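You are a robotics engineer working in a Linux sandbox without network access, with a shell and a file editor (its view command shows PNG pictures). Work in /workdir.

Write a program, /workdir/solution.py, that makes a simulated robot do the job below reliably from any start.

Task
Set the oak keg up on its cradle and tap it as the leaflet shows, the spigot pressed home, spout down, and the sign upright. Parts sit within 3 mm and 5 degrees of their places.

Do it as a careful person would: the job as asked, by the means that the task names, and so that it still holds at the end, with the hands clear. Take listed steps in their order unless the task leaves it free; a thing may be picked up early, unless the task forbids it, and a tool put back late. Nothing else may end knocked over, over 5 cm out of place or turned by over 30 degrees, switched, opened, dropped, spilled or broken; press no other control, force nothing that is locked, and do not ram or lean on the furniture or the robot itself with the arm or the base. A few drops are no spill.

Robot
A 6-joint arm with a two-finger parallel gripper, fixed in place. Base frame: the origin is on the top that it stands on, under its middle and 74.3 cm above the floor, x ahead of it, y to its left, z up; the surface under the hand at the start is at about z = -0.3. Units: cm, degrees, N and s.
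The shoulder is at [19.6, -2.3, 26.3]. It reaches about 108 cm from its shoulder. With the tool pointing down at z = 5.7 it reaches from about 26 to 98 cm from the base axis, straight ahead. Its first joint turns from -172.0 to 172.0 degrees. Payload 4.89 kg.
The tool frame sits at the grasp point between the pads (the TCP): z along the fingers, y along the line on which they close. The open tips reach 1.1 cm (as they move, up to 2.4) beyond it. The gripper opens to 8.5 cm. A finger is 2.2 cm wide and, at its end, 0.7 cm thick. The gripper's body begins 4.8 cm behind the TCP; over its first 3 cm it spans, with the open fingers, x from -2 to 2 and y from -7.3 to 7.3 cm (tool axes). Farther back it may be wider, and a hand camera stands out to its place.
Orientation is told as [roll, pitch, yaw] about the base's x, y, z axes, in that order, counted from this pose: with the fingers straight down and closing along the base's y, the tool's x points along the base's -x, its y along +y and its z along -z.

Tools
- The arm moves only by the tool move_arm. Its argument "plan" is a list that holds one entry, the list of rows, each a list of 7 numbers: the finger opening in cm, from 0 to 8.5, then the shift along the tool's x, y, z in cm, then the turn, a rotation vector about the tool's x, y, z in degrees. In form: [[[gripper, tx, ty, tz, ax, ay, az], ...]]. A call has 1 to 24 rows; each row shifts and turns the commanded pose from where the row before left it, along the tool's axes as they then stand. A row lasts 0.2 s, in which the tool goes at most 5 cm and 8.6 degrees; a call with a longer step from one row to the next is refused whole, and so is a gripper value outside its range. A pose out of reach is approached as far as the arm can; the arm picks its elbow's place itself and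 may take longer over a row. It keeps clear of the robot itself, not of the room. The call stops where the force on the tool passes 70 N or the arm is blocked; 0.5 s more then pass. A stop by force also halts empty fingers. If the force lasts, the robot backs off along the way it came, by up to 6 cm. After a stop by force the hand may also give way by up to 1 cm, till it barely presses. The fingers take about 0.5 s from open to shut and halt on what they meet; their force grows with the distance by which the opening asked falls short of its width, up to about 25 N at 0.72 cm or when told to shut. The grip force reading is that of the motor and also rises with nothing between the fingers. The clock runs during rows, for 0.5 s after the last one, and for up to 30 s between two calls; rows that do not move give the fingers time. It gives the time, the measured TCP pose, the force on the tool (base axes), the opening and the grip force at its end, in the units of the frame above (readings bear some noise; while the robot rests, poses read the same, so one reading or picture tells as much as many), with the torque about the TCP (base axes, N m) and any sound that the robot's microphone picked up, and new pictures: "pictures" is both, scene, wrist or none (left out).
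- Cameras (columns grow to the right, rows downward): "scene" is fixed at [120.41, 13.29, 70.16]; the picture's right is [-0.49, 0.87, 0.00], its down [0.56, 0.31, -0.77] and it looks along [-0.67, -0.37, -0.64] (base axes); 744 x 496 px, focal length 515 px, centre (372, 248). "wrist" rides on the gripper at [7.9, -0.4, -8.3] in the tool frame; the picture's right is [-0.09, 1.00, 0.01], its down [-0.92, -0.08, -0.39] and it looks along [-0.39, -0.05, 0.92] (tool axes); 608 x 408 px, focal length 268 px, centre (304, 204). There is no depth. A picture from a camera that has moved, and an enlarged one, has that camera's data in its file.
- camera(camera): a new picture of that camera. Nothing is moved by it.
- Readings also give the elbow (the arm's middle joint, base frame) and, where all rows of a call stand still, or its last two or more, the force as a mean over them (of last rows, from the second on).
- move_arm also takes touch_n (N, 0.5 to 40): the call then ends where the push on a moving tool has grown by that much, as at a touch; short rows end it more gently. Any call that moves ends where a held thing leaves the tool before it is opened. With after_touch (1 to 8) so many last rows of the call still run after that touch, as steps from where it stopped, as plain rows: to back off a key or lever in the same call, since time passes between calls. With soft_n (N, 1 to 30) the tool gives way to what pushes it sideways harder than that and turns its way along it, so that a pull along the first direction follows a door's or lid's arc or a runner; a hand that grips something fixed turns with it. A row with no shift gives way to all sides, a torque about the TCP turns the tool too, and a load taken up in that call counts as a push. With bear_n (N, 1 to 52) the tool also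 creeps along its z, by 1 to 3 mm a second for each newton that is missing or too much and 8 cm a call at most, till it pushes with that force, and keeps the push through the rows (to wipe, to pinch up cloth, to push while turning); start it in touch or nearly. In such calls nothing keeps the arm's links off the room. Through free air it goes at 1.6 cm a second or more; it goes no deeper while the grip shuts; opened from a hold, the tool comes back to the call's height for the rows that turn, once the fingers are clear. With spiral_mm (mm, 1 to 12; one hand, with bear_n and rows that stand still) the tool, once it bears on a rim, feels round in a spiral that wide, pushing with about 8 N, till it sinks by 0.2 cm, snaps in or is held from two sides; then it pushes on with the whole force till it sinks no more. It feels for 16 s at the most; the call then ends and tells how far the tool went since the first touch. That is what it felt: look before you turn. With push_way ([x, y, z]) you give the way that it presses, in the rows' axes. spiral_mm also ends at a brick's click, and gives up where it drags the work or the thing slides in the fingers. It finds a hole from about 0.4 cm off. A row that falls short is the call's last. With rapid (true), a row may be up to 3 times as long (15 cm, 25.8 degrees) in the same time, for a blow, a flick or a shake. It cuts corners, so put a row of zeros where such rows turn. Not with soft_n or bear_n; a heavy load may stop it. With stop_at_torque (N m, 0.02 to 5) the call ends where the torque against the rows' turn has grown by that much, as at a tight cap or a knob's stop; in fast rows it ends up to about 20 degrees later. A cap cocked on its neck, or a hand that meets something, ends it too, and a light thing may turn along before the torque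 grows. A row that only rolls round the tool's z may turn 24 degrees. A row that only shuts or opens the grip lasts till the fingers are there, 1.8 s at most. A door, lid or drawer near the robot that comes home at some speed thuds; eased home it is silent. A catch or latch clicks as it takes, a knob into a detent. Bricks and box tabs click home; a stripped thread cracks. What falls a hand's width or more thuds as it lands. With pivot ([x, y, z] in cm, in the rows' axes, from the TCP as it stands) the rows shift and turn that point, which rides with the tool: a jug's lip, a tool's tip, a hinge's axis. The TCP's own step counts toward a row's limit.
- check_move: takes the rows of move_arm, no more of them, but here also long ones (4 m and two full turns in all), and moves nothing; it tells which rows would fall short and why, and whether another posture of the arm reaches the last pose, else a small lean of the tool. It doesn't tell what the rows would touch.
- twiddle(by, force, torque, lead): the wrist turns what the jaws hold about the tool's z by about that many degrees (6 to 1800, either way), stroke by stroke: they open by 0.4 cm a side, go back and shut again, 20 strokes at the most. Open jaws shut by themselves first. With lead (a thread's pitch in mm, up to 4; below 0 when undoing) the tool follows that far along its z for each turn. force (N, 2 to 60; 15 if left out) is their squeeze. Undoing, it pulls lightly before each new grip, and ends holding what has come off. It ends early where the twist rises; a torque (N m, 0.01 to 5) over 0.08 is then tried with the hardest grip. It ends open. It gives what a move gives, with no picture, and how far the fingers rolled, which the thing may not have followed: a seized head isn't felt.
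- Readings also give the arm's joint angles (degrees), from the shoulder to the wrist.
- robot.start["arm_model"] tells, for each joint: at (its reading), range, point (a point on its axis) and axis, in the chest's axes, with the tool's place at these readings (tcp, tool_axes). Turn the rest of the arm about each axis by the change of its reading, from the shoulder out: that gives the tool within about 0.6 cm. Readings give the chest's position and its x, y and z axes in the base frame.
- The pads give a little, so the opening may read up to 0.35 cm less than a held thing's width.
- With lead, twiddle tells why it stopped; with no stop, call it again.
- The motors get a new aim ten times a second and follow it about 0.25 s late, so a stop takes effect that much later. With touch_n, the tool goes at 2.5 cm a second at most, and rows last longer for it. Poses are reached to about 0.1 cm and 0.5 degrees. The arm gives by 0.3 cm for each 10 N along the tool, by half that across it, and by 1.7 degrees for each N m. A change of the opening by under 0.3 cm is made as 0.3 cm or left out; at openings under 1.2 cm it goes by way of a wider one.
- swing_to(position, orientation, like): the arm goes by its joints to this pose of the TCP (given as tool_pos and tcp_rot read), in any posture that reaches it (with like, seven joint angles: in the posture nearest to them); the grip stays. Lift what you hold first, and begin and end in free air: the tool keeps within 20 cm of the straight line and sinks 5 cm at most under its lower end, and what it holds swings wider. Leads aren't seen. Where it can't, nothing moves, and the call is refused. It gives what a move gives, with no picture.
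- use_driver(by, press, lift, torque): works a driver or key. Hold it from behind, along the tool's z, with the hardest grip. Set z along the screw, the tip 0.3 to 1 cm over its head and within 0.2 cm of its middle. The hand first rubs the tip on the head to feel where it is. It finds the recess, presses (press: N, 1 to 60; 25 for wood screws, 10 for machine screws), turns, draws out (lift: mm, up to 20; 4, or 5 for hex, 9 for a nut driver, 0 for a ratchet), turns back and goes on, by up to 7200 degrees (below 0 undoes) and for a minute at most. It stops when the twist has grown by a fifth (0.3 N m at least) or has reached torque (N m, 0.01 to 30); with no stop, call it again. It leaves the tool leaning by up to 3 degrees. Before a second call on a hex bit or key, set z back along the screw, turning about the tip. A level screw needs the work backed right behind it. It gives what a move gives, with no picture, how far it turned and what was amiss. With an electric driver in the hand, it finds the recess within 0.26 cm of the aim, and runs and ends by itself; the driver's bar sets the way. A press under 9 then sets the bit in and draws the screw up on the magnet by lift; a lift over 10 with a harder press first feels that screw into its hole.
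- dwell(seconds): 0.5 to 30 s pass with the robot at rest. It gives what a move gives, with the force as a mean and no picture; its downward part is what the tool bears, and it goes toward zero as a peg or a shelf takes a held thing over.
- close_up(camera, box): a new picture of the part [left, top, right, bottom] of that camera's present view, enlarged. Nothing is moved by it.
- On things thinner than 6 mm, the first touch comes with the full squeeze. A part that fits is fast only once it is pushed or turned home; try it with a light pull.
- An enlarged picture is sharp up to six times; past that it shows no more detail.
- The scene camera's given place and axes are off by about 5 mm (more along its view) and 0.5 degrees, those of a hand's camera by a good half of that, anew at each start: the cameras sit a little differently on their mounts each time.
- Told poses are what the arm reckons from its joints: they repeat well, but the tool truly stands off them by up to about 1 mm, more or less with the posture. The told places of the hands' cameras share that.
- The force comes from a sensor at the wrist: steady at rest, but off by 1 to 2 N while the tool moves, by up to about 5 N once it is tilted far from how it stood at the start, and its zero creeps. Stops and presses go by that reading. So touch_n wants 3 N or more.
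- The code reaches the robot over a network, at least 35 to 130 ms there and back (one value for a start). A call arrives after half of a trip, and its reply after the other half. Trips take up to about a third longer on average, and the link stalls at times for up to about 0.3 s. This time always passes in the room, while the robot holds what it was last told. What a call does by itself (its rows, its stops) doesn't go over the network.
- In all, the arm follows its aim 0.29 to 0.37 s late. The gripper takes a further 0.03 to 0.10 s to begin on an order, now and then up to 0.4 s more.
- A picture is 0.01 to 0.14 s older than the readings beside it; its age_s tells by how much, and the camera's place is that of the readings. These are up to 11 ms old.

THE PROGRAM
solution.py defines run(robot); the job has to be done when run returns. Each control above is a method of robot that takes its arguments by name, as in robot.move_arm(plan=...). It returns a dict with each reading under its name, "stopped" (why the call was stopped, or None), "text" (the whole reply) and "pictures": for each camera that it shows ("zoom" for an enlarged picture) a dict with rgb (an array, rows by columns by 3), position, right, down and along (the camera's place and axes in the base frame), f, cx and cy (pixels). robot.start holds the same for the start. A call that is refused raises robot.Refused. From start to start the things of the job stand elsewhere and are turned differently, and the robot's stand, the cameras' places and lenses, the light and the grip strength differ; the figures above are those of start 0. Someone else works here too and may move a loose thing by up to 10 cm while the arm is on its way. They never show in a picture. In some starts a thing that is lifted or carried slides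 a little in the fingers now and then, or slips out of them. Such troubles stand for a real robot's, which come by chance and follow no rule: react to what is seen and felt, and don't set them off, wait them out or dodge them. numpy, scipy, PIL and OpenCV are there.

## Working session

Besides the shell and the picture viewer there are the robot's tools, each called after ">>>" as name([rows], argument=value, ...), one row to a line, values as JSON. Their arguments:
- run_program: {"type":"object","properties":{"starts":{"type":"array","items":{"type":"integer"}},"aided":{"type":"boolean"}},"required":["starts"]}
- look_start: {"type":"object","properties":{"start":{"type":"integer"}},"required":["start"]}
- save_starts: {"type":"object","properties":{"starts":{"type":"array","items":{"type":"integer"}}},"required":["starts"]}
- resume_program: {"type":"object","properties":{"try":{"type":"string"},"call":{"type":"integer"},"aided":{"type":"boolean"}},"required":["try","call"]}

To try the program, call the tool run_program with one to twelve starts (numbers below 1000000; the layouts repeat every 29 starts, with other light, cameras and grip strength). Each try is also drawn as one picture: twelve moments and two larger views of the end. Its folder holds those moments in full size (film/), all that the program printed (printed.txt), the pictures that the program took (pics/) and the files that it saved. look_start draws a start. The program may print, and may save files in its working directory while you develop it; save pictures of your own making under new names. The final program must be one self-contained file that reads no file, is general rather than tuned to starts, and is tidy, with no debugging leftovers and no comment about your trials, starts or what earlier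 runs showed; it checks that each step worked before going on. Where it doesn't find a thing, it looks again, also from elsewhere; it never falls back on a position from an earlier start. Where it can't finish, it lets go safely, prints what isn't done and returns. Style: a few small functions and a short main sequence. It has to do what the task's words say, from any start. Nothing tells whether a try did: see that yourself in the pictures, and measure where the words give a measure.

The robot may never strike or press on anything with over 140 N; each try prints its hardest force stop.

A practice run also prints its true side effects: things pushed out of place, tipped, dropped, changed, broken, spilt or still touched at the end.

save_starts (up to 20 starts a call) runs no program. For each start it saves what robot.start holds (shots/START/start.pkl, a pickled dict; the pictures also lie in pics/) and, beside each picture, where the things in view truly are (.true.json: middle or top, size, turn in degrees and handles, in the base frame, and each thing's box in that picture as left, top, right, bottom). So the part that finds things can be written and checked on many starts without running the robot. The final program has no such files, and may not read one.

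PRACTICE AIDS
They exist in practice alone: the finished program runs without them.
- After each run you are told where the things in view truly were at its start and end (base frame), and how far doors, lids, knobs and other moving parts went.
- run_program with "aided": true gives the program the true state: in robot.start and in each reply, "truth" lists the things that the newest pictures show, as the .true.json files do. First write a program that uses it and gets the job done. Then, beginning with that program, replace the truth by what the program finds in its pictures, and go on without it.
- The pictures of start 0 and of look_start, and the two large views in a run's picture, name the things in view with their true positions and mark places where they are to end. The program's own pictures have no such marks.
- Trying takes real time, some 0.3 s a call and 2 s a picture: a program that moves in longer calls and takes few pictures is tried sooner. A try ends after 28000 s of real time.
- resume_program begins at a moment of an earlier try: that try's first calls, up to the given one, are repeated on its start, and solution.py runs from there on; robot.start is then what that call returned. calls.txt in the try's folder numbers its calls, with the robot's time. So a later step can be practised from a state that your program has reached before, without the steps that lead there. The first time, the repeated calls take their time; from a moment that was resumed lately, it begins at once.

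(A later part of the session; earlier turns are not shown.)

```bash
cd /workdir && cat src/70_finding.py src/90_main.py
```

```text
# ---------------------------------------------------------------- finding things

# From where the board is measured: azimuth from the robot's side, slant, height, and roll of the wrist.
HIGH_STATIONS = [(0, 0, 42, 0), (0, 0, 42, 120), (100, 35, 42, 90), (0, 40, 42, 0), (-100, 35, 42, -90), (180, 20, 42, -120)]
LOW_STATIONS = [(0, 15, 22, -100), (0, 0, 22, 60)]

# Things whose ends differ by an opening alone: its rim, the way that it faces, and the move that swaps the ends.
OPENINGS = {'keg': (TAP_HOLE, (0, -1, 0), turn(z=180)), 'dish': (DISH_RIM, UP, shift(*DISH_RIM.middle) @ turn(x=180))}


def sight_board(bench, views, near=None):
    """The board's pose in the views, wherever it is or near a pose, and its agreement."""
    shape = KINDS['board'].shape.moved(scale=bench.scale)
    if near is None:
        found = Relief(views, shift(45), 60, 100, 0.5).candidates(shape, shift(z=1), range(0, 360, 3), 4)
    else:
        relief = Relief(views, near, 20, 22, 0.25)
        found = [one for z in np.arange(-4, 4.1, 0.5) for one in relief.candidates(shape, shift(z=z), (-2, -1, 0, 1, 2), 1)]
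    spread, reach = ([1, 1, 0.5, 0.1, 0.1, 2], 0.8) if near is None else ([1, 1, 1, 1, 1, 1], 0.4)
    fits = [fit_pose(shape, views, pose, spread, reach) for _, pose in sorted(found, key=lambda one: -one[0])[:4]]
    return max(fits, key=lambda fit: fit[1], default=(None, 0))


def levelled(pose, z=None):
    return shift(*pose[:2, 3], pose[2, 3] if z is None else z) @ turn(z=heading(pose[:3, 0]))


def find_board(bench):
    """The board's rough pose, proposed by the scene camera or else by the hand camera, and confirmed from above."""
    def outlooks():
        yield [bench.arm.look(camera='scene')]
        for azimuth in 0, -45, 45, -90, 90:
            if bench.face(SHOULDER * [1, 1, 0] + 55 * slanted(azimuth, 90), distance=55):
                yield [bench.arm.look()]
                yield [bench.arm.look(camera='scene')]

    for views in outlooks():
        pose, agreed = sight_board(bench, views)
        if agreed > 0.3 and bench.face(levelled(pose, 1)[:3, 3], distance=43):
            pose, agreed = sight_board(bench, [bench.arm.look()], levelled(pose, 1))
            if agreed > 0.55:
                return levelled(pose, 1)
    raise Trouble('the board was not found')


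def calibrate(bench, stations, earlier=()):
    """Measure the board's pose, the kit's size and how the hand camera sits; return the sightings of the board."""
    rough, arm, sightings = bench.board.pose, bench.arm, list(earlier)
    corners = grid((-11, 11), (-15, 10), [0]).reshape(-1, 3)
    middle, front = apply(rough, corners.mean(0)), heading(SHOULDER - rough[:3, 3])
    for azimuth, slant, height, roll in stations:
        if bench.face(middle, slanted(front + azimuth, slant), height / np.cos(np.radians(slant)), roll):
            view = arm.look(apply(rough, corners))
            pose, agreed = sight_board(bench, [view], rough)
            if agreed > 0.55:
                sightings.append((view, apply(inv(view.pose) @ pose, corners * bench.scale)))
    if len(sightings) < 4:
        raise Trouble('the board could not be measured')

    def misses(x):
        board = apply(rough @ shift(*x[:3]) @ turn(z=x[3]), corners * (bench.scale + x[4]))
        pairs = [(apply(inv(view.told @ nudge(x[5:])), board), seen) for view, seen in sightings]
        angles = np.ravel([a[:, :2] / a[:, 2:] - b[:, :2] / b[:, 2:] for a, b in pairs])
        return np.r_[angles / 0.001, x[5:] / 0.5]

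    x = least_squares(misses, np.zeros(11), loss='soft_l1').x
    print('DBG calib', len(sightings), x.round(3), np.abs(misses(x)).max(), bench.scale + x[4])
    bench.scale += x[4]
    bench.things[0] = Thing('board', bench.scale, rough @ shift(*x[:3]) @ turn(z=x[3]))
    arm.mounts['wrist'] = nudge(x[5:])
    return sightings


def calibrate_scene(bench, views):
    """Measure how the scene camera sits, by its views of the board."""
    pose, _ = sight_board(bench, views, bench.board.pose)
    pose, agreed = fit_pose(bench.board.shape, views, bench.board.pose if pose is None else pose, [0.5] * 6, 0.3,
                            bench.bodies(bench.board))
    print('DBG scene', offset(bench.board.pose, pose).round(2), agreed, offset(views[0].told, bench.board.pose @ inv(pose) @ views[0].told).round(2))
    if agreed > DOUBTFUL:
        bench.arm.mounts['scene'] = inv(views[0].told) @ bench.board.pose @ inv(pose) @ views[0].told
        bench.scene_doubt = 0.12


def fly_over(bench, side=UP):
    """Views of the whole bench."""
    spots = [(x, y) for y, xs in ((-14, (-44, -22, 0, 22, 44)), (14, (44, 22, 0, -22, -44))) for x in xs]
    views = []
    for x, y in spots:
        spot = bench.top @ shift(x, y)
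        if bench.face(spot[:3, 3], side, 43 / side[2]):
            views += [bench.arm.look(), bench.arm.look(apply(spot, circle(14, 0).edges[:, :3]))]
    return views


def sharpest(views, point, screen, count=6):
    seeing = [view for view in views if view.sees(point[None], screen)[0]]
    return sorted(seeing, key=lambda view: norm(view.pose[:3, 3] - point) / view.focal)[:count]


def could_rest(bench, thing, pose):
    """Whether in that pose the thing would lie on the bench or on something else, and not inside of it."""
    skin, others = apply(pose, thing.shape.skin), bench.bodies(thing)
    height = skin[:, 2].min() - bench.level
    return height > -0.5 and min(height, others.gap(skin, 1)) < 0.9 and others.gap(apply(pose, [thing.shape.middle]), 1) > -0.3


def distinct(thing, found, count):
    """The best of the scored poses that differ from each other."""
    kept = []
    for score, pose in sorted(found, key=lambda one: -one[0]):
        if len(kept) < count and all(norm(thing.likeness(pose, other) - other) > 0.7 for _, other in kept):
            kept.append((score, pose))
    return kept


def level_candidates(bench, thing, relief, rests):
    """Scored poses of a thing in its holder, or in one of its rests on the bench or on a fixture."""
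    supports = [other for other in bench.things if other.floors and other.known]
    floors = [(0, ~relief.footprint(sum((support.body for support in supports), Shape())))]
    floors += [(z, relief.footprint(support.body)) for support in supports for z in support.floors if thing.grips]
    step = min(15, np.degrees(2.2 * relief.pitch / thing.shape.radius))
    found = [(0.4, pose) for pose in bench.holder_seats(thing)]
    for (z, where), rest in itertools.product(floors, rests):
        if where.any() and (rest[2, 2] > 0.99 or z in (0, bench.board.floors[-1])):
            yaws = np.arange(0, (thing.repeat or 1) if abs(rest[2, 2]) > 0.99 else 360, step)
            found += relief.candidates(thing.shape, shift(z=z) @ rest, yaws, 25, where)
    others = bench.bodies(thing, *supports)
    return [(score, pose) for score, pose in found if others.gap(apply(pose, thing.shape.skin), 1) > -0.35]


def proposals(bench, thing, relief, rests):
    """Poses at which the relief's views seem to show the thing, with their merits, the best first."""
    found = [(*one, RESTING) for one in distinct(thing, level_candidates(bench, thing, relief, rests), 6 + 2 * len(rests))]
    if len(rests) > 1 and max(relief.size) < 300:       # a patch can be searched in all attitudes
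        found += [(*one, FREE) for one in distinct(thing, tumbled(thing.shape, relief), 20)]
    screen, others, fits = bench.bodies(thing), bench.bodies(thing, *[one for one in bench.things if one.floors]), []
    for score, pose, spread in found:
        views = sharpest(relief.views, apply(pose, thing.shape.middle), others)
        pose, agreed = fit_pose(thing.shape, views, pose, spread, 0.4, screen)
        fits.append((score * agreed ** 2, pose))
    return sorted(fits, key=lambda fit: -fit[0])


def close_ups(bench, things):
    """A view of each thing from where the camera is; over the board, they are set right by the board's edges."""
    board, views = bench.board, [bench.arm.look(thing.body.corners) for thing in things]
    pose, agreed = board.pose, 0
    if bench.over_board(things[0]):
        pose, agreed = fit_pose(board.shape, [bench.arm.look(board.body.corners)], board.pose, [0.07, 0.07, 0.03, 0, 0, 0.1],
                                0.25, bench.bodies(board))
        print('DBG   register', offset(board.pose, pose).round(2), round(agreed, 2))
    for view in views:
        view.pose, view.doubt = board.pose @ inv(pose) @ view.pose if agreed > LIKELY else view.pose, 0.06
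    return views


def look_closely(bench, things):
    """Give each of the things its views from two sides of the first, other ones each time."""
    first, seen = things[0], []
    front, heights = heading(SHOULDER - first.middle) + 35 * first.looks, first.body.corners[:, 2]
    crown = np.r_[first.middle[:2], heights.max() - 0.3 * np.ptp(heights)]
    screen = bench.bodies(first, *bench.riders(first))
    for azimuth in 50, -50, 140, -140:
        if len(seen) < 2 and bench.face(crown, slanted(front + azimuth, 38), 19 + first.shape.radius, screen=screen):
            seen.append(close_ups(bench, things))
    for number, thing in enumerate(things):
        thing.views = [views[number] for views in seen]


def inspect(bench, thing, others=()):
    """Measure a thing's pose from close by, and check on that occasion that other things have stayed put."""
    look_closely(bench, [thing, *others])
    for other in others:
        pose, agreed = fit_pose(other.shape, other.views, other.pose, FITTED, 0.3, bench.bodies(other))
        print('DBG   also', other.name, offset(other.pose, pose).round(2), round(agreed, 2))
        other.known = agreed > DOUBTFUL and norm(apply(pose - other.pose, other.shape.middle)) < 0.25
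        other.pose = pose if other.known and agreed > SURE else other.pose
    pose, agreed = refit(thing.shape, thing.views, thing.pose, FREE, bench.bodies(thing))
    print('DBG   seen', thing.name, offset(thing.pose, pose).round(2), round(agreed, 2))
    thing.known = agreed > (LIKELY if norm(apply(pose - thing.pose, thing.shape.middle)) < 0.7 else SURE)
    thing.pose, thing.looks = (pose, 0) if thing.known else (thing.pose, thing.looks + 1)
    return thing.known


def find_opening(bench, thing, rim, facing, swap):
    """Turn the thing's pose end for end if its opening is at the other end."""
    rim = rim.moved(scale=bench.scale)

    def shows(pose):
        outward = pose[:3, :3] @ facing
        if outward[2] < -0.7 or not bench.face(apply(pose, rim.middle), UP + outward, 26):
            return 0.3
        view = bench.arm.look(apply(pose, rim.corners))
        return refit(rim, [view], pose, [0.1, 0.1, 0.1, 0, 0, 0], bench.bodies(thing))[1]

    agreed = shows(thing.pose)
    print('DBG opening', agreed)
    if agreed < LIKELY and shows(thing.pose @ swap) > agreed + 0.1:
        thing.pose = thing.pose @ swap


def find_top_edge(sign):
    """Note the lettering of the standing sign; later, turn its pose over if the lettering is upside down."""
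    middle = shift(*sign.shape.middle)
    view = min(sign.views, key=lambda view: abs(abs(angle(view.pose[:3, 3] - sign.middle, sign.pose[:3, 1]) - 90) - 90))
    side = np.sign((view.pose[:3, 3] - sign.middle) @ sign.pose[:3, 1])
    points = grid(side * np.linspace(-2.4, 2.4, 48), [0.3 * side], np.linspace(-1.5, 1.5, 30))[:, 0]
    letters = cv2.blur(read(view.tones, view.project(apply(sign.pose @ middle, points))).sum(2), (3, 3))
    if sign.lettering is None:
        sign.lettering = letters - letters[::-1, ::-1]
    if (letters * sign.lettering).sum() < 0:
        sign.pose = sign.pose @ middle @ turn(y=180) @ inv(middle)


def examine(bench, thing, guesses, wide_views):
    """Look closely at one spot; return the agreement, pose and views of the guess or other pose that fits best."""
    def best_of(guesses, spread):
        fits = [fit_pose(thing.shape, thing.views, guess, spread, 0.4, bench.bodies(thing)) for guess in guesses]
        fits = [(agreed - 0.03 * (tilt(pose) > 20), pose) for pose, agreed in fits if could_rest(bench, thing, pose)]
        return max(fits, key=lambda fit: fit[0], default=(0, thing.pose))

    thing.pose = guesses[0]
    look_closely(bench, [thing])
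    agreed, pose = best_of(guesses, RESTING)
    print('DBG found', thing.name, [len(guesses)], round(agreed, 2), apply(pose, thing.shape.middle).round(2), round(tilt(pose), 1))
    if agreed < SURE and thing.grips and thing.views:
        views = thing.views + sharpest(wide_views, thing.middle, Shape(), 3)
        relief = relief_of(bench, views, 0.06 + 0.015 * thing.shape.radius, thing.middle, 3 + thing.shape.radius)
        other = best_of([pose for _, pose in distinct(thing, tumbled(thing.shape, relief), 20)], FREE)
        print('DBG tumbled', thing.name, round(other[0], 2), apply(other[1], thing.shape.middle).round(2), round(tilt(other[1]), 1))
        agreed, pose = other if other[0] > max(agreed, LIKELY) + 0.05 else (agreed, pose)
    return agreed, pose, thing.views


def find(bench, thing, relief, rests):
    """Go through the proposals for a thing till a close look confirms one; those at one spot share that look."""
    last, seen = thing.pose, []
    found = proposals(bench, thing, relief, rests)
    left = [pose for merit, pose in found[:12] if merit > max(0.03, 0.4 * found[0][0])]
    while left and len(seen) < 4 and all(agreed < SURE for agreed, *_ in seen):
        here = np.array([norm(apply(pose - left[0], thing.shape.middle)) < 2 for pose in left])
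        seen.append(examine(bench, thing, list(itertools.compress(left, here)), relief.views))
        left = list(itertools.compress(left, ~here))
    agreed, pose, thing.views = max(seen, key=lambda one: one[0], default=(0, None, []))
    thing.known = agreed > LIKELY
    thing.pose = pose if thing.known else last
    if thing.known and thing.name in OPENINGS:
        find_opening(bench, thing, *OPENINGS[thing.name])
    if thing.known and thing.name == 'sign':
        find_top_edge(thing)
    if thing.known and any(norm(apply(seat - pose, thing.shape.middle)) < 0.6 for seat in bench.holder_seats(thing)):
        thing.home = thing.pose
    return thing.known


def look_around(bench, point, first):
    """Views of the bench round a point, from above and from three sides."""
    spot, views = shift(*point[:2], bench.level), []
    for side in [UP] + [slanted(first + azimuth, 28) for azimuth in (0, 120, 240)]:
        if bench.face(spot[:3, 3], side, 38):
            views += [bench.arm.look(), bench.arm.look(apply(spot, circle(12, 0).edges[:, :3]))]
    return views


def relief_of(bench, views, pitch, patch=None, half=24):
    """The relief of the whole bench or of a patch of it."""
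    supports = [thing for thing in bench.things if thing.floors and thing.known]
    screen = sum((Shape(edges=support.body.edges) for support in supports),
                 bench.bodies(*supports, *[thing for thing in bench.things if not thing.known]) + TRUNK)
    if patch is None:
        return Relief(views, bench.top, *BENCH_HALF, pitch, screen)
    return Relief(views, shift(*patch[:2], bench.level), half, half, pitch, screen)


def new_reliefs(bench, pitch, near=None):
    """Reliefs from new views, round a point and all over the bench, from ever other sides."""
    front = heading(-bench.top[:3, 1])
    for azimuth in 0, 70, -70:
        if near is not None:
            yield relief_of(bench, look_around(bench, near, front + azimuth), pitch, near)
        yield relief_of(bench, fly_over(bench, slanted(front + azimuth, 25)), pitch)


def find_again(bench, thing, rests, searches=6):
    """Search for a thing where it was last, round there, and all over the bench; tell whether it was found."""
    headroom, near = bench.headroom, None if thing.pose is None else thing.middle

    def still_there():
        return near is not None and inspect(bench, thing)

    try:
        bench.keep_above(max(headroom, np.ptp(thing.shape.corners[:, 2]) + 1.5))
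        reliefs = itertools.islice(new_reliefs(bench, 0.4 if thing.name == 'keg' else 0.2, near), searches)
        return still_there() or any(find(bench, thing, relief, rests) or still_there() for relief in reliefs)
    finally:
        bench.headroom = headroom


def find_leaflet(bench, relief):
    """The leaflet, which is the tallest thing on the bench and has a size of its own."""
    for relief in itertools.chain([relief], new_reliefs(bench, 0.4)):
        found = [(merit, size, pose) for size in (0.94, 0.965, 0.99)
                 for merit, pose in proposals(bench, Thing('leaflet', size), relief, [np.eye(4)])]
        merit, size, pose = max(found, key=lambda one: one[0], default=(0, 0, None))
        print('DBG leaflet', np.round(sorted(-one[0] for one in found)[:8], 3), size, Thing('leaflet', size, pose).middle.round(1))
        if merit > 0.04:
            return Thing('leaflet', size, pose)
    raise GiveUp('the leaflet was not found')


def survey(bench):
    """Find everything on the bench: first the board, then what is tall, then the rest."""
    bench.keep_above(TALLEST)
    bench.things = [Thing('board', bench.scale, find_board(bench))]
    sightings = calibrate(bench, HIGH_STATIONS)
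    views = fly_over(bench)
    from_afar = bench.arm.look(bench.board.body.corners, 'scene')
    relief = relief_of(bench, views, 0.4)
    bench.things.append(find_leaflet(bench, relief))
    bench.headroom, keg, on_chock = 16, Thing('keg', bench.scale), [shift(z=CHOCK_Z * bench.scale)]
    bench.things.append(keg)
    if not find(bench, keg, relief, on_chock) and not find_again(bench, keg, on_chock):
        raise GiveUp('the keg was not found')
    bench.things.append(Thing('chock', bench.scale, levelled(keg.pose, bench.level)))
    bench.headroom, keg.home = 8, keg.pose
    views += [view for view, _ in calibrate(bench, LOW_STATIONS, sightings)]
    for view in views:
        view.pose = view.told @ bench.arm.mounts['wrist']
    for names in ('rack', 'stand', 'rail', 'rail', 'saddle', 'saddle', 'spigot'), ('dish', 'bung', 'peg', 'sign', 'handle'):
        relief = relief_of(bench, views, 0.2)
        for name in names:
            bench.things.append(Thing(name, bench.scale))
            find(bench, bench.things[-1], relief, bench.things[-1].rests[:1])
    calibrate_scene(bench, [from_afar, bench.arm.look(bench.board.body.corners, 'scene')])
    bench.headroom = 0


# ---------------------------------------------------------------- the job

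# The leaflet's steps: part, what it goes on, its seat there, how far it enters, the push, the way in.
STEPS = [('rail', 'board', shift(-RAIL_X, 0, -SLOT_DEPTH) @ turn(z=90), SLOT_DEPTH, 10),
         ('rail', 'board', shift(RAIL_X, 0, -SLOT_DEPTH) @ turn(z=90), SLOT_DEPTH, 10),
         ('saddle', 'board', shift(0, SADDLE_Y, SADDLE_Z), 1.4, 10),
         ('saddle', 'board', shift(0, -SADDLE_Y, SADDLE_Z), 1.4, 10),
         ('dish', 'board', shift(0, TAP_Y, -SLOT_DEPTH), SLOT_DEPTH, 8),
         ('keg', 'board', shift(z=KEG_Z), 1.5, 0),
         ('spigot', 'keg', shift(0, HEAD_Y - 3.95, TAP_Z), 1.9, 15, (0, 1, 0), TAP_HOLE),
         ('handle', 'spigot', shift(z=1.2 - 1.77), 1.8, 1.3),
         ('bung', 'keg', shift(z=NECK_TOP - 1), 1.0, 30),
         ('peg', 'bung', shift(z=1.0), 1.6, 25),
         ('sign', 'board', shift(*SIGN_AT, -SLOT_DEPTH), SLOT_DEPTH, 8)]


def assign_places(bench):
    """The parts in the leaflet's order, each with its place."""
    parts = []
    for name, base, seat, entry, *how in STEPS:
        parts.append(next(thing for thing in bench.named(name) if thing not in parts))
        parts[-1].place = Place(bench.named(base)[0], scaled(seat, bench.scale), entry * bench.scale, *how)
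    return parts


def sits(part, strictly=False):
    if not part.known:
        return False
    middle, corner, turned = part.place.miss(part)
    return corner < 0.28 and turned < 4 if strictly else middle < 0.3 and turned < 5


def recover(bench):
    """Put down what is still in the hand, and find what is lost."""
    free_hand(bench)
    for thing in bench.things:
        thing.sought = not thing.known and (thing.sought or not find_again(bench, thing, thing.rests, searches=2))


def advance(bench, part):
    """Bring a part nearer to being fitted, or move a thing that is in its way."""
    place = part.place
    if not part.known and not find_again(bench, part, part.rests):
        raise GiveUp(f'the {part.name} was not found')
    part.sought = False
    if place.push > TIGHT and place.miss(part)[0] < place.entry - 0.15:
        return press_home(bench, part)
    others = [thing for thing in bench.loose() if thing is not part]
    near = [thing for thing in others if thing.body.gap(np.array([part.middle, place.goal[:3, 3]]), 9) < 9]
    for thing in [thing for thing in others if bench.over_board(thing) and not thing.tries] + [part] + near:
        if move(bench, thing, [place] if thing is part else stops(bench, thing)):
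            return None
    raise GiveUp(f'no grip takes the {part.name} to its place')


def assemble(bench, parts):
    """Work at the first part that does not sit in its place, till all do."""
    for _ in range(50):
        try:
            recover(bench)
            for part in parts:
                part.fitted = sits(part, part.tries < 3 and (not part.fitted or part.name == 'keg'))
            part = next((part for part in parts if not part.fitted), None)
            if part is None:
                return
            part.tries += 1
            if part.tries > 12:
                raise GiveUp(f'the {part.name} could not be fitted')
            advance(bench, part)
        except Trouble as trouble:
            print(trouble)


def review(bench):
    """Look once more at all that lies open to view; the cradle is as right as the keg on it."""
    keg, dish, spigot, handle, bung, peg = (bench.named(name)[0] for name in 'keg dish spigot handle bung peg'.split())
    inspect(bench, keg, [bung, peg])
    inspect(bench, handle, [spigot, dish])


def insist(step, bench):
    """Repeat a step, a few times at most, till it meets no trouble."""
    for _ in range(3):
        try:
            return step(bench)
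        except Trouble as trouble:
            print(trouble)
    raise GiveUp('the trouble does not end')


def run(robot):
    bench = Bench(robot)
    try:
        insist(survey, bench)
        parts = assign_places(bench)
        assemble(bench, parts)
        insist(review, bench)
        assemble(bench, parts)
    except (GiveUp, robot.Refused) as reason:
        print(reason)
    free_hand(bench)
    with suppress(Trouble):
        bench.keep_above(TALLEST)
    for part in bench.things: part.place and part.known and print('DBG final', part.name, np.round(part.place.miss(part), 2), part.known)
    undone = Counter(step[0] for step in STEPS) - Counter(thing.name for thing in bench.things if thing.fitted)
    print('Not fitted: ' + ', '.join(undone.elements()) if undone else 'The keg is set up and tapped.')
```

```bash
cd /workdir && cat src/20_kit.py src/50_arm.py; cat dev/st.py
```

```text
# ---------------------------------------------------------------- the kit, at its largest size

@dataclass
class Grip:
    """A place for the pads: a frame whose y they close along, the width there, how far the tips go past it."""
    frame: np.ndarray
    width: float
    depth: float
    cost: float = 0


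@dataclass
class Kind:
    """A thing as it stands when fitted, z up. It looks the same after a turn by repeat (0 if it is round)."""
    shape: Shape
    repeat: int = 360
    grips: tuple = ()
    falls: tuple = ()       # the turns by which it may come to lie otherwise than upright
    floors: tuple = ()      # the heights over the bench at which parts stand on it or in it
    holder: tuple = ()      # the holder that it comes in and its seat there,
    stands: bool = True     # and whether it stays upright without one


ALONG_Y = turn(x=-90)
BOARD_THICKNESS, SLOT_DEPTH, CHOCK_Z = 1.6, 0.8, 6.65
RAIL_X, SADDLE_Y, SADDLE_Z, TAP_Y, SIGN_AT = 4.5, 4.5, 0.4, -11.25, (6.8, -12.8)
KEG_Z, HEAD_Y, TAP_Z, NECK_TOP = 9.07, -7.25, -2.42, 8.6
STAVE = [(5.98, 2.41), (5.86, 3.41), (5.35, 6.81), (5.05, 8.17)]
TAP_HOLE = circle(0.725, HEAD_Y).moved(shift(z=TAP_Z) @ ALONG_Y)
DISH_RIM = circle(2.16, 2.37)
ON_SIDE, ON_END, ON_HEAD, TOPPLING = (90, 0, 0), (0, 90, 0), (180, 0, 0), (130, 0, 0)

KINDS = {
    'board': Kind(
        block((-11, 11), (-15, 10), (-BOARD_THICKNESS, 0)) + rectangle(0, -2.5, 0, 11, 12.5, 0.5)
        + rectangle(0, -2.5, -BOARD_THICKNESS, 11, 12.5, 1) + rectangle(0, TAP_Y, 0, 2.525, 2.525)
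        + rectangle(RAIL_X, 0, 0, 0.755, 8.575) + rectangle(-RAIL_X, 0, 0, 0.755, 8.575)
        + rectangle(*SIGN_AT, 0, 3.075, 0.35), floors=(BOARD_THICKNESS - SLOT_DEPTH, BOARD_THICKNESS)),
    'leaflet': Kind(
        Shape([np.array([(x, y, z) for x in (-20.9, 20.9) for y, z in ((0, 0), (0, 0.3), (15.1, 26.4), (19.2, 0))])])
        + rectangle(0, -15.05, 0, 20.9, 15.05, 1).moved(shift(z=0.3) @ turn(x=-120))),
    'chock': Kind(block((-5.9, 5.9), (-5.2, 5.2), (0, 0.6)) + block((-4.6, 4.6), (-5.2, 5.2), (0, 2.2))),
    'rack': Kind(
        plank(1.4, (-7, 7, 0, 2.8, 2.8), (7, 8.2, 0, 0.3, 0.3)) + circle(0.55, 2.8)
        + circle(0.38, 2.8).moved(shift(5)), floors=(1.15,)),
    'stand': Kind(plank(1.2, (-4, 4, 0, 1.4, 1.4), (4, 5.2, 0, 0.3, 0.3)), 180, floors=(0.4,)),
    'rail': Kind(
        plank(0.705, (-3.75, 3.75, 0, 4, 4), (3.75, 5.26, 0, 2.6, 2.6), (5.26, 8.51, 0, 4, 4)), 180,
        [Grip(shift(x, 0, 3), 1.4, 0.9, 5 * abs(x)) for x in (0, -2.5, 2.5, -7, 7)]
        + [Grip(shift(x, 0, 2) @ ALONG_Y, 4.0, 0.45, 40 + abs(x)) for x in (0, -7, 7)], (ON_SIDE, ON_END, ON_HEAD)),
    'saddle': Kind(
        plank(0.705, (-1.15, 1.15, 0, 3, 3), (1.15, 3.26, 0, 3, 3.88), (3.26, 3.75, 0, 3.88, 4.38),
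              (3.75, 4.85, 1.4, 4.38, 5.5), (4.85, 5.26, 1.4, 5.5, 5.5), (5.26, 6.61, 0, 5.5, 5.5)), 180,
        [Grip(shift(x, 0, z), 1.4, 1.0, 6 * abs(x)) for x, z in ((0, 1.9), (-2, 2.2), (2, 2.2), (-5.3, 4), (5.3, 4))]
        + [Grip(shift(x, 0, 2.75) @ ALONG_Y, 5.5, 0.45, 40) for x in (-5.8, 5.8)], (ON_SIDE, ON_END, ON_HEAD)),
    'dish': Kind(
        lathe((2.39, 0), (2.405, 2.37), rims=[0, 1]) + DISH_RIM, 0,
        [Grip(shift(z=z), 4.8, 0.85, cost) for z, cost in ((2, 0), (1.2, 30), (0.4, 30))], (ON_SIDE, ON_HEAD)),
    'keg': Kind(
        (lathe(*[(r, -y) for r, y in STAVE[::-1]], (6.02, 0), *STAVE, rims=[0, 1, 2, 3, 5, 6, 7, 8])
         + circle(4.1, 8.26) + circle(4.1, -8.26)).moved(ALONG_Y) + lathe((1.755, 5.6), (1.755, 8.14))
        + lathe((2.005, 8.14), (2.005, NECK_TOP), rims=[0, 1]) + circle(1.14, NECK_TOP), 360,
        [Grip(shift(z=8.3) @ turn(z=yaw), 4.0, 1.3, 0.1 * abs(yaw)) for yaw in range(-90, 90, 15)],
        ((0, 120, 0), (0, -120, 0), ON_SIDE, (-90, 0, 0)), holder=('chock', shift(z=CHOCK_Z)), stands=False),
    'spigot': Kind(
        plank(1.305, (-1.205, 1.205, -1.18, 1.2, 1.2)) + circle(0.54, 1.2) + lathe((0.55, -2.8), (0.55, -1.2), rims=[0])
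        + (lathe((1.055, 1.3), (1.055, 3.92), (0.92, 4.05), rims=[0, 1])
           + lathe((0.675, 4.05), (0.675, 5.68), (0.54, 5.82), rims=[0, 2])).moved(ALONG_Y), 360,
        [Grip(turn(z=90), 2.4, 0.6), Grip(shift(y=2.26), 7.12, 0.6, 40)],
        (ON_END, (0, -90, 0), (0, 180, 0), ON_SIDE), holder=('rack', shift(-5.5, 0, 4)), stands=False),
    'handle': Kind(
        lathe((0.47, 0), (0.47, 1.77), rims=[0]) + lathe((0.8, 1.77), (0.8, 2.43), rims=[0, 1])
        + rounded_block((-1.695, 1.695), (-0.59, 0.59), (2.5, 4.1), 0.27), 180,
        [Grip(shift(z=3.3), 1.2, 0.6), Grip(shift(z=3.3) @ turn(z=90), 3.4, 1.0, 5)],
        ((98, 0, 0), (0, 66, 0), ON_END, ON_HEAD, TOPPLING)),
    'bung': Kind(
        lathe((0.88, 0), (1.0, 0.12), (1.0, 1), rims=[1]) + lathe((1.505, 1), (1.505, 2.6), rims=[0, 1])
        + circle(0.33, 0) + circle(0.47, 2.6), 0, [Grip(shift(z=1.9), 3.0, 0.6)], (ON_SIDE, (58, 0, 0), ON_HEAD)),
    'peg': Kind(
        lathe((0.305, 0), (0.305, 1.6), rims=[0]) + lathe((0.705, 1.6), (0.705, 3.2), (0.5, 3.4), rims=[0, 1, 2]), 0,
        [Grip(shift(z=2.5), 1.4, 0.6)], (ON_SIDE, ON_HEAD, TOPPLING)),
    'sign': Kind(
        plank(0.3, (-3, 3, 0, 5.5, 5.5)), 180,
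        [Grip(shift(x, 0, 4.3), 0.6, 0.9, 10 * abs(x)) for x in (0, -1.8, 1.8)]
        + [Grip(shift(z=2.75), 0.6, 0.9, 30), Grip(shift(z=4.3) @ turn(z=90), 6.0, 0.9, 40)]
        + [Grip(shift(x, 0, 2.75) @ ALONG_Y, 5.5, 0.9, 40) for x in (-1.8, 1.8)],
        (ON_SIDE, ON_END, ON_HEAD), holder=('stand', shift(z=0.4))),
}


def scaled(pose, scale):
    return shift(*(pose[:3, 3] * (scale - 1))) @ pose


class Thing:
    """One thing on the bench, at the kit's size."""

    def __init__(self, name, scale, pose=None):
        kind = KINDS[name]
        self.name, self.pose, self.repeat = name, pose, kind.repeat
        self.known = pose is not None
        self.home, self.place = None, None          # its pose in its holder, and where it is to go
        self.fitted, self.sought, self.tries = False, False, 0
        self.views, self.looks, self.lettering = [], 0, None
        self.shape = kind.shape.moved(scale=scale)
        self.grips = [Grip(scaled(grip.frame, scale), grip.width * scale, grip.depth * scale, grip.cost)
                      for grip in kind.grips]
        self.floors = [z * scale for z in kind.floors]
        self.spins = np.array([turn(z=yaw) for yaw in range(0, 360, self.repeat or 15)])
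        self.rests = [self.resting(turn(*fall)) for fall in ((0, 0, 0), *kind.falls)]

    @property
    def body(self):
        return self.shape.moved(self.pose)

    @property
    def middle(self):
        return apply(self.pose, self.shape.middle)

    def resting(self, attitude):
        """Its pose in this attitude on a floor, with its middle over the origin."""
        x, y, _ = apply(attitude, self.shape.middle)
        return shift(-x, -y, -apply(attitude, self.shape.corners)[:, 2].min()) @ attitude

    def likenesses(self, pose):
        """The poses in which it looks as in this one; those of a round thing begin with its y axis level."""
        return pose @ turn(z=0 if self.repeat else heading(pose[2])) @ self.spins

    def likeness(self, pose, near):
        """The one of them that is nearest to another pose."""
        yaw = heading((inv(pose) @ near)[:3, 0])
        return pose @ turn(z=round(yaw / self.repeat) * self.repeat if self.repeat else yaw)


@dataclass
class Place:
    """Where a thing goes: its seat on a base, how far it enters there, with what push and along which way."""
    base: Thing
    seat: np.ndarray
    entry: float = 0
    push: float = 0
    inward: tuple = (0, 0, -1)
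    mark: Shape = None      # what to aim by, where the base's own edges are hidden

    @property
    def goal(self):
        return self.base.pose @ self.seat

    @property
    def way(self):
        return self.base.pose[:3, :3] @ self.inward

    def miss(self, thing):
        """How far the thing's middle and its farthest corner are off this place, and by what angle."""
        goal = thing.likeness(self.goal, thing.pose)
        far = norm(apply(thing.pose - goal, np.r_[[thing.shape.middle], thing.shape.corners]), axis=1)
        return far[0], far.max(), norm(offset(goal, thing.pose)[3:])


# ---------------------------------------------------------------- the robot

class Arm:
    """The robot's controls, in poses of the base frame."""

    def __init__(self, robot):
        self.robot, self.reading = robot, robot.start
        self.aim, self.opening, self.heard = self.tool, 8.5, ''
        self.first = {name: View(picture, np.eye(4), Shape()) for name, picture in robot.start['pictures'].items()}
        self.mounts = {name: np.eye(4) for name in self.first}          # how the cameras sit off their told poses
        self.lens = inv(self.tool) @ self.first['wrist'].told

    @property
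    def tool(self):
        roll, pitch, yaw = self.reading['tcp_rot']
        return shift(*self.reading['tool_pos']) @ turn(z=yaw) @ turn(y=pitch) @ turn(x=roll) @ DOWN

    @property
    def joints(self):
        return joints_for(self.aim, 1 if self.reading['joint angles'][5] > 0 else -1)

    @property
    def width(self):
        return float(np.clip(self.reading['width'], 0, 8.5))

    @property
    def force(self):
        return np.array(self.reading.get('mean force', self.reading['wrist_force']))

    def follow(self, poses, **options):
        """Go through the poses; tell why the robot stopped, if it did."""
        for first in range(0, len(poses), 24):
            way = [self.aim] + poses[first:first + 24]
            self.reading = self.robot.move_arm(plan=self.plan(way), **options)
            self.heard += str(self.reading.get('heard', ''))
            self.aim = way[-1]
            if self.reading['stopped']:
                passed = [pose for a, b in zip(way, way[1:]) for pose in [a] + straight(a, b, 0.04, 0.3)]
                self.aim = min(passed, key=lambda pose: norm((pose - self.tool) * [5, 5, 5, 1]))
            miss = offset(self.aim, self.tool)
            if 'bear_n' in options or norm(self.force) < 7 and (norm(miss[:3]) > 0.35 or norm(miss[3:]) > 1.5):
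                self.aim = self.tool
            elif norm(self.force) < 7 and norm((way[0] - way[-1])[:3, 3]) > 3:
                self.aim = self.aim @ nudge(0.3 * miss)
            if self.reading['stopped']:
                break
        return self.reading['stopped']

    def plan(self, way):
        return [[[float(self.opening), *offset(a, b).tolist()] for a, b in zip(way, way[1:])]]

    def slide_to(self, pose, step=3.0, **options):
        return self.follow(straight(self.aim, pose, step), **options)

    def settle_at(self, pose):
        """Come as near to a pose close by as the arm's smallest steps allow."""
        for _ in range(3):
            miss = (offset(self.tool, pose).reshape(2, 3) @ self.tool[:3, :3].T)
            miss *= np.abs(miss) > [[0.065], [0.3]]
            if miss.any():
                self.follow([self.aim @ nudge(0.7 * (miss @ self.tool[:3, :3]).ravel())])

    def feel(self, *steps):
        """Make small steps, rest, and tell the force."""
        poses = [shift(*way) @ self.aim for way in np.cumsum([np.zeros(3), *steps], axis=0)]
        self.follow(poses[1:] + poses[-1:] * 6)
        return self.force

    def set_opening(self, opening):
        self.opening = float(np.clip(opening, 0, 8.5))
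        self.follow([self.aim])

    def allows(self, poses):
        """Whether the robot would go through the poses without meeting itself."""
        way = [self.aim] + poses[::-1][::len(poses) // 24 + 1][::-1]
        return 'would fall short' not in self.robot.check_move(plan=self.plan(way))

    def view(self, picture, camera='wrist'):
        hand = hand_shape(round(self.width, 1)).moved(self.tool)
        return View(picture, self.mounts[camera], hand if camera == 'wrist' else hand + arm_shape(self.joints))

    def look(self, points=None, camera='wrist'):
        """A view, enlarged round the points where there are any."""
        if points is not None:
            whole = self.first[camera]
            pose = (self.tool @ self.lens if camera == 'wrist' else whole.told) @ self.mounts[camera]
            pixels = np.clip(whole.project(apply(whole.told @ inv(pose), points)), 0, whole.size)
            half = whole.size * np.clip(0.6 * ((np.ptp(pixels, axis=0) + 10) / whole.size).max(), 1 / 12, 1 / 2)
            middle = np.clip((pixels.min(0) + pixels.max(0)) / 2, half, whole.size - half)
            if half[0] < 0.45 * whole.size[0]:
                box = np.r_[middle - half, middle + half].round().astype(int).tolist()
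                return self.view(self.robot.close_up(camera=camera, box=box)['pictures']['zoom'], camera)
        return self.view(self.robot.camera(camera=camera)['pictures'][camera], camera)


# helpers: load a state dump with the current sol classes
import pickle, sys, glob, numpy as np
sys.path.insert(0,'/workdir/dev')
import sol
from sol import *
from replay import *
np.set_printoptions(precision=2,suppress=True,linewidth=200)
class U(pickle.Unpickler):
    def find_class(s,m,n):
        if hasattr(sol,n) and not m.startswith(('numpy','builtins')): return getattr(sol,n)
        return super().find_class(m,n)
def state(pat):
    f=sorted(glob.glob('/workdir/runs/'+pat))[-1]; return U(open(f,'rb')).load()
def terms(joints,opening,obstacles,most=9):
    tool=tool_at(joints); points=apply(tool,hand_shape(round(opening,1)).skin); upper_arm,forearm,wrist=link_points(joints)
    apart=lambda a,b: norm(a[:,None]-b,axis=2).min()
    d=dict(lee=leeway(joints).min(),hand=obstacles.gap(points,most),arm=obstacles.gap(np.r_[forearm,wrist],most+5)-5,mount=MOUNTING.gap(upper_arm,most+6)-6,tr=TRUNK.gap(points,most),trw=TRUNK.gap(wrist,most+5)-5,uh=apart(upper_arm,points[::20])-8,uw=apart(upper_arm,wrist)-10,fh=apart(forearm,points[::20])-4.5)
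    return {k:round(float(v),2) for k,v in d.items() if v<2.5}
def views_of(b,calls,n0,n1,base=0):
    V=[]
    for n in range(base+1,n1+1):
        nm,kw,r=calls[n-base-1]
        if nm=='move_arm': b.arm.reading=r
        if n>=n0 and r['pictures'] and kw.get('camera')=='wrist': V.append(b.arm.view(list(decode(r)['pictures'].values())[0]))
    return V
```

```bash
cd /workdir && ls runs/030_start18 | head -30; ./L 030_start18 | tail -42; cat dev/tail_rec.py
```

```text
calls.txt
film
film.png
log.txt
pics
printed.txt
rec.pkl
solution.py
state_165_rail.pkl
state_195_rail.pkl
state_224_saddle.pkl
state_269_saddle.pkl
state_298_saddle.pkl
state_332_saddle.pkl
state_363_dish.pkl
state_394_keg.pkl
state_423_spigot.pkl
state_468_handle.pkl
state_473_handle.pkl
state_478_handle.pkl
state_483_handle.pkl
state_488_handle.pkl
state_493_handle.pkl
state_498_handle.pkl
state_503_handle.pkl
state_508_handle.pkl
state_513_handle.pkl
state_518_handle.pkl
state_523_handle.pkl
[468] register [-0.02 0.06 0. 0. 0. 0.01] 0.8
[468] also keg [0.01 0. 0.09 -0.19 -0.4 -0.29] 0.85
[468] seen spigot [-0.07 -0.08 -0.06 0.39 0.09 -0.] 0.88
[468] inspected spigot [-0.04 -0.14 0.01 0.37 0.65 0.12]
[468] ==== handle [47.97 49.45 64.47]
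[473] there is no way to the handle
[473] ==== handle [47.97 49.45 64.47]
[478] there is no way to the handle
[478] ==== handle [47.97 49.45 64.47]
[483] there is no way to the handle
[483] ==== handle [47.97 49.45 64.47]
[488] there is no way to the handle
[488] ==== handle [47.97 49.45 64.47]
[493] there is no way to the handle
[493] ==== handle [47.97 49.45 64.47]
[498] there is no way to the handle
[498] ==== handle [47.97 49.45 64.47]
[503] there is no way to the handle
[503] ==== handle [47.97 49.45 64.47]
[508] there is no way to the handle
[508] ==== handle [47.97 49.45 64.47]
[513] there is no way to the handle
[513] ==== handle [47.97 49.45 64.47]
[518] there is no way to the handle
[518] ==== handle [47.97 49.45 64.47]
[523] there is no way to the handle
[523] ==== handle [47.97 49.45 64.47]
[528] there is no way to the handle
[528] the handle could not be fitted
[530] final keg [0.16 0.2 0.35] True
[530] final rail [0.12 0.14 0.23] True
[530] final rail [0.07 0.07 0.06] True
[530] final saddle [0.2 0.2 0.14] True
[530] final saddle [0.15 0.16 0.16] True
[530] final spigot [0.15 0.16 0.76] True
[530] final dish [0.13 0.13 0.16] True
[530] final bung [26.37 26.38 0.29] True
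[530] final peg [44.72 44.73 0.33] True
[530] final sign [38.55 38.55 0.16] True
[530] final handle [47.97 49.45 64.47] True
[530] Not fitted: handle, bung, peg, sign
[530] real 682 s, robot 494 s, cpu 122


# ---- dev recorder
import pickle as _pk, time as _tm, traceback as _tb, os as _os
_run = run
class _Rec:
    def __init__(s, robot):
        s._r = robot; s.start = robot.start; s.Refused = robot.Refused; s.n = 0
        if s.start['time_s'] > 0: s.start = dict(_pk.load(open('/workdir/shots/0/start.pkl', 'rb')), time_s=s.start['time_s'])
        s.f = open('rec.pkl', 'wb'); _pk.dump(robot.start, s.f); s.busy = 0
    def __getattr__(s, name):
        def call(**kw):
            t = _tm.time(); r = getattr(s._r, name)(**kw); s.n += 1; s.busy += _tm.time() - t
            q = dict(r); q['pictures'] = {k: dict(p, rgb=cv2.imencode('.png', p['rgb'])[1]) for k, p in r.get('pictures', {}).items()}
            _pk.dump((name, kw, q), s.f)
            if r.get('stopped') and 'as much as was asked' not in r['stopped']: print(f'  STOP {r["stopped"]}')
            for k in r:
                if 'sound' in k or 'heard' in k: print(f'  SOUND {k}: {r[k]}')
            return r
        return call
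_print = print
_rec = None
def print(*a):
    with open('log.txt', 'a') as f: _print(f'[{_rec.n if _rec else 0}]', *a, file=f)
    if not str(a[0]).startswith(('DBG', '  ')): _print(*a)
def run(robot):
    global _rec
    np.set_printoptions(precision=3, suppress=True, linewidth=200); cv2.setNumThreads(1)
    _rec = _Rec(robot); t = _tm.time()
    try: _run(_rec)
    except _Done: pass
    except Exception: print(_tb.format_exc())
    print('real %.0f s, robot %.0f s, cpu %.0f' % (_tm.time() - t, _rec.busy, _tm.process_time())); _rec.f.close()

# ---- dev: state dumps and resume
import json as _js
_cfg = _js.load(open('/workdir/dev/cfg.json'))
def _dump(bench, tag):
    a = bench.arm; r = a.robot; a.robot = None
    import sys; sys.modules.setdefault(Bench.__module__, type(sys)('m')).__dict__.update({k: globals()[k] for k in ('Bench', 'Arm', 'Thing', 'Shape', 'View', 'Grip', 'Place')})
    _pk.dump(bench, open(f'state_{_rec.n}_{tag}.pkl', 'wb')); a.robot = r
_survey, _advance = survey, advance
def survey(bench):
    if _rec.start['time_s'] > 0:
        import sys; sys.modules.setdefault(Bench.__module__, type(sys)('m')).__dict__.update({k: globals()[k] for k in ('Bench', 'Arm', 'Thing', 'Shape', 'View', 'Grip', 'Place')})
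        bench.__dict__.update(_pk.load(open(_cfg['state'], 'rb')).__dict__); bench.arm.robot = _rec; bench.arm.heard = ''
        _rec.n = int(_cfg['state'].split('_')[-2])
        for t in bench.things:
            if t.name != 'leaflet': t.__dict__.update({k: v for k, v in Thing(t.name, bench.scale).__dict__.items() if k not in t.__dict__ or k in ('shape', 'grips', 'rests')})
    else:
        _survey(bench)
class _Done(BaseException): pass
def advance(bench, part):
    for t in bench.things: t.views = []
    _dump(bench, part.name)
    if part.name == _cfg.get('stop') or _rec.n > _cfg.get('most', 900): raise _Done()
    print('DBG ====', part.name, part.known and np.round(part.place.miss(part), 2))
    _advance(bench, part)
if _cfg.get('patch'): exec(open(_cfg['patch']).read())
```

```bash
cd /workdir && cat src/10_geometry.py; cat dev/plan_all.py
```

```text
"""Set the oak keg up on its cradle and tap it, in the order of the leaflet.

Every part has a small 3-D model. The models are found and fitted by their edges in the
cameras' pictures, and the same models keep the arm's moves clear of the things around.
Lengths are in cm, angles in degrees, poses are 4 x 4 matrices in the base frame.
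"""
import itertools
from collections import Counter
from contextlib import suppress
from dataclasses import dataclass
from functools import cached_property, lru_cache

import cv2
import numpy as np
from numpy.linalg import inv, norm
from scipy.linalg import block_diag
from scipy.ndimage import maximum_filter
from scipy.optimize import least_squares
from scipy.spatial import ConvexHull, distance_matrix
from scipy.spatial.transform import Rotation


class Trouble(Exception):
    """A try has not worked."""


class GiveUp(Exception):
    """The job cannot go on."""


# ---------------------------------------------------------------- poses

def shift(x=0.0, y=0.0, z=0.0):
    pose = np.eye(4)
    pose[:3, 3] = x, y, z
    return pose


def turn(x=0.0, y=0.0, z=0.0):
    """The turn by a rotation vector."""
    pose = np.eye(4)
    pose[:3, :3] = cv2.Rodrigues(np.radians([x, y, z]))[0]
    return pose


def nudge(six):
    return shift(*six[:3]) @ turn(*six[3:6])


def offset(a, b):
    """The shift and rotation vector that lead from pose a to pose b, in the axes of a."""
    step = inv(a) @ b
    return np.r_[step[:3, 3], Rotation.from_matrix(step[:3, :3]).as_rotvec(degrees=True)]


def apply(pose, points):
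    return np.asarray(points) @ pose[:3, :3].T + pose[:3, 3]


def heading(vector):
    return np.degrees(np.arctan2(vector[1], vector[0]))


def angle(u, v):
    return np.degrees(np.arccos(np.clip(np.dot(u, v) / norm(u) / norm(v), -1, 1)))


def tilt(pose):
    return angle(pose[:3, 2], [0, 0, 1])


def grid(*axes):
    return np.stack(np.meshgrid(*axes, indexing='ij'), -1)


# ---------------------------------------------------------------- shapes

SIDES = np.float32(Rotation.random(400, random_state=0).apply([0, 0, 1]))


class Shape:
    """Convex solids, with points on their edges and rings on their round sides.

    An edge point is [place, direction]; a ring is [centre, axis, radius, slope].
    """

    def __init__(self, solids=(), edges=(), rings=(), faces=None):
        self.solids = list(solids)
        self.faces = faces or [np.unique(ConvexHull(solid).equations.round(4), axis=0) for solid in solids]
        self.edges = np.reshape(edges, (-1, 6))
        self.rings = np.reshape(rings, (-1, 8))

    def __add__(self, other):
        return Shape(self.solids + other.solids, np.r_[self.edges, other.edges], np.r_[self.rings, other.rings],
                     self.faces + other.faces)

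    def moved(self, pose=np.eye(4), scale=1.0):
        edges, rings = self.edges.copy(), self.rings.copy()
        for rows in edges, rings:
            rows[:, :3] = apply(pose, rows[:, :3]) * scale
            rows[:, 3:6] = rows[:, 3:6] @ pose[:3, :3].T
        rings[:, 6] *= scale
        return Shape([apply(pose, solid) * scale for solid in self.solids], edges, rings,
                     [faces @ inv(pose) * [1, 1, 1, scale] for faces in self.faces])

    @cached_property
    def corners(self):
        return np.concatenate(self.solids or [self.edges[:, :3]])

    @cached_property
    def middle(self):
        return (self.corners.min(0) + self.corners.max(0)) / 2

    @cached_property
    def radius(self):
        return norm(self.corners - self.middle, axis=1).max()

    @cached_property
    def bounds(self):
        return np.array([[solid.min(0), solid.max(0)] for solid in self.solids]).reshape(-1, 2, 3)

    @cached_property
    def skin(self):
        """Points all over the surface, closer together on small solids."""
        points = []
        for solid in self.solids:
            pitch = 0.15 + 0.08 * np.median(np.ptp(solid, axis=0)) + 0.02 * np.ptp(solid, axis=0).max()
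            steps = np.linspace(0, 1, int(norm(np.ptp(solid, axis=0)) / pitch) + 2)
            shares = np.array([(a, b, 1 - a - b) for a in steps for b in steps if a + b < 1.001])
            dense = (shares @ solid[ConvexHull(solid).simplices]).reshape(-1, 3)
            points += [solid, dense[np.unique((dense / pitch).round(), axis=0, return_index=True)[1]]]
        return np.concatenate(points)

    @cached_property
    def outlines(self):
        """48 edge points, counted from its middle, as seen from far off on each of the SIDES."""
        found = [self.outline(self.middle + 1000 * side) - np.r_[self.middle, 0, 0, 0] for side in SIDES]
        return np.float32([edges[np.linspace(0, len(edges) - 1, 48).astype(int)] for edges in found])

    def gap(self, points, most):
        """The distance of the nearest of the points from the solids, where it is under the given most."""
        points, least = np.ascontiguousarray(points.T), most
        low, high = self.bounds[:, 0] - most, self.bounds[:, 1] + most
        for i in np.flatnonzero(((low < points.max(1)) & (high > points.min(1))).all(1)):
            close = points[:, ((points > low[i, :, None]) & (points < high[i, :, None])).all(0)]
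            if close.size:
                least = min(least, (self.faces[i][:, :3] @ close + self.faces[i][:, 3:]).max(0).min())
        return least

    def hides(self, eye, points, margin=-0.03):
        """Which of the points cannot be seen from the eye."""
        hidden = np.zeros(len(points), bool)
        for faces in self.faces:
            at_eye = faces[:, :3] @ eye + faces[:, 3] - margin
            if at_eye.max() < 0:
                continue
            rate = (points - eye) @ faces[:, :3].T + 1e-12
            crossing = -at_eye / rate
            hidden |= np.where(rate < 0, crossing, 0).max(1) < np.where(rate > 0, crossing, 1).min(1)
        return hidden

    def outline(self, eye):
        """The edge points, sides of round things included, that the eye can see."""
        centre, axis, radius, slope = np.split(self.rings, [3, 6, 7], axis=1)
        height = ((eye - centre) * axis).sum(1, keepdims=True)
        toward = eye - centre - height * axis
        reach = norm(toward, axis=1, keepdims=True) + 1e-9
        cos = (radius + slope * height) / reach
        found = [self.edges]
        for side in 1, -1:
            out = (cos * toward + side * np.sqrt(np.abs(1 - cos ** 2)) * np.cross(axis, toward)) / reach
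            found.append(np.c_[centre + radius * out, axis + slope * out][np.abs(cos[:, 0]) < 0.9])
        found = np.concatenate(found)
        sight = found[:, :3] - eye
        found = found[norm(np.cross(sight, found[:, 3:]), axis=1) > 0.25 * norm(sight, axis=1)]
        return found[~self.hides(eye, found[:, :3])]


def lines(corners, closed=True, pitch=0.25):
    corners = np.array(corners, float)
    edges = []
    for a, b in zip(corners, np.roll(corners, -1, 0) if closed else corners[1:]):
        count = round(norm(b - a) / pitch)
        edges += [np.r_[a + (b - a) * (i + 0.5) / count, (b - a) / norm(b - a)] for i in range(count)]
    return Shape(edges=edges)


def rectangle(x, y, z, half_x, half_y, pitch=0.25):
    return lines([(x + i * half_x, y + j * half_y, z) for i, j in ((-1, -1), (1, -1), (1, 1), (-1, 1))], pitch=pitch)


def circle(radius, z):
    a = np.linspace(0, 2 * np.pi, int(16 + 12 * radius), endpoint=False)
    return Shape(edges=np.c_[radius * np.cos(a), radius * np.sin(a), z + 0 * a, -np.sin(a), np.cos(a), 0 * a])


def block(x, y, z):
    """A solid without edges, from its extents."""
    return Shape([grid(x, y, z).reshape(-1, 3).astype(float)])


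def lathe(*profile, rims=()):
    """A convex solid turned about z, from (radius, z) pairs; rims are the numbers of its sharp ones."""
    a = np.linspace(0, 2 * np.pi, 24, endpoint=False)
    solid = np.concatenate([np.c_[r * np.cos(a), r * np.sin(a), z + 0 * a] for r, z in profile])
    rings = []
    for (r0, z0), (r1, z1) in zip(profile, profile[1:]):
        count = int((z1 - z0) / (0.1 + 0.04 * r0))
        rings += [[0, 0, z0 + t * (z1 - z0), 0, 0, 1, r0 + t * (r1 - r0), (r1 - r0) / (z1 - z0)]
                  for t in (np.arange(count) + 0.5) / max(count, 1)]
    return sum((circle(*profile[i]) for i in rims), Shape([solid], rings=rings))


def rounded_block(x, y, z, radius):
    corners = block(*[(low + radius, high - radius) for low, high in (x, y, z)]).corners
    rods = sum((lathe((radius, 0), (radius, norm(b - a))).moved(shift(*a) @ turn(*np.cross([0, 0, 90], b > a)))
                for a, b in itertools.combinations(corners, 2) if (a != b).sum() == 1), Shape())
    return Shape([rods.corners], rings=rods.rings)


def plank(half, *columns):
    """A plank that is mirrored in x, from the columns (x0, x1, bottom, top at x0, top at x1) of its right half."""
    columns = [(-b, -a, low, hb, ha) for a, b, low, ha, hb in columns[::-1] if a > 0] + list(columns)
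    path = [p for a, b, _, ha, hb in columns for p in ((a, ha), (b, hb))]
    path += [p for a, b, low, _, _ in columns[::-1] for p in ((b, low), (a, low))]
    path = np.array([p for p, _ in itertools.groupby(path)], float)
    bends = np.array([angle(p - a, b - p) for a, p, b in zip(np.roll(path, 1, 0), path, np.roll(path, -1, 0))])
    solids = [np.array([(x, y, z) for x, z in ((a, low), (b, low), (a, ha), (b, hb)) for y in (-half, half)])
              for a, b, low, ha, hb in columns]
    sides = [lines([(x, y, z) for x, z in path[bends > 1]]) for y in (-half, half)]
    across = [lines([(x, -half, z), (x, half, z)], False, 0.15) for x, z in path[bends > 30]]
    return sum(sides + across, Shape(solids))


import sol, util, sys, time
from sol import *
NM={'cradle rail':'rail','cradle saddle':'saddle','small oak keg':'keg','spigot handle':'handle','wooden bung':'bung','vent peg':'peg','copper drip dish':'dish','chalk sign':'sign','wooden spigot':'spigot'}
def from_truth(s):
    T=util.truth(s); S=[t for t in T if 'wooden spigot' in t['name']][0]; R=[t for t in T if 'rail' in t['name']][0]; sc=R['size'][0]/17.02; z=R['foot_top_z'][0]
    b=Bench.__new__(Bench); b.scale=sc; b.held=None; b.headroom=0
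    sp=shift(*S['centre'][:2],z+4*sc)@turn(z=S['yaw'])@shift(y=-2.25*sc)
    rack=sp@shift(5.5*sc,0,-4*sc); B=rack@shift(-22,-11.1,1.6*sc)
    b.things=[Thing('board',sc,B),Thing('rack',sc,rack),Thing('stand',sc,B@shift(38.6,9.05,-1.6*sc)),Thing('chock',sc,B@shift(-25,-1,-1.6*sc)),Thing('spigot',sc,sp),Thing('keg',sc,B@shift(-25,-1,5.05*sc))]
    for t in T:
        n=NM.get(t['name'])
        if 'leaf' in t['name']: b.things.append(Thing('leaflet',t['size'][0]/41.8,shift(*t['centre'][:2],z)@turn(z=t['yaw'])@shift(y=-t['size'][1]/2)))
        elif n not in('keg','spigot'): b.things.append(Thing(n,sc,shift(*t['centre'][:2],t['foot_top_z'][0])@turn(z=t['yaw'])))
    return b
if __name__=='__main__':
  for s in map(int,sys.argv[1:]):
    b=from_truth(s); out=[]
    for name,base,seat,entry,*how in STEPS:
        place=Place(b.named(base)[0],scaled(seat,b.scale),entry*b.scale,*how)
        L=[o for o in b.named(name) if not o.fitted]
        if not L: b.things.append(Thing(name,b.scale,place.goal)); b.things[-1].place=place; b.things[-1].fitted=True; continue
        th=L[0]; t=time.time(); P=Planner(b,th); h=P.shared_hold(P.here,place)
        out.append(f"{name}:"+(f"{h.cost:.0f}/{P.stance(P.here,h).cost:.0f}/{P.stance(place,h).cost:.0f}" +('F' if min(P.stance(place,h).posture,P.stance(P.here,h).posture)<0 else '')+('T' if norm(offset(th.likeness(th.pose,P.stance(P.here,h).tool@h.pose),P.stance(P.here,h).tool@h.pose)[3:])>5 and th.repeat else '')+(f'L{180-tilt(P.stance(P.here,h).tool):.0f}' if h.cost>30 else '') if h else 'NONE')+(f'({time.time()-t:.0f}s)' if time.time()-t>4 else ''))
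        th.pose=place.goal; th.place=place; th.fitted=True
    print(s,' '.join(out),flush=True)
```

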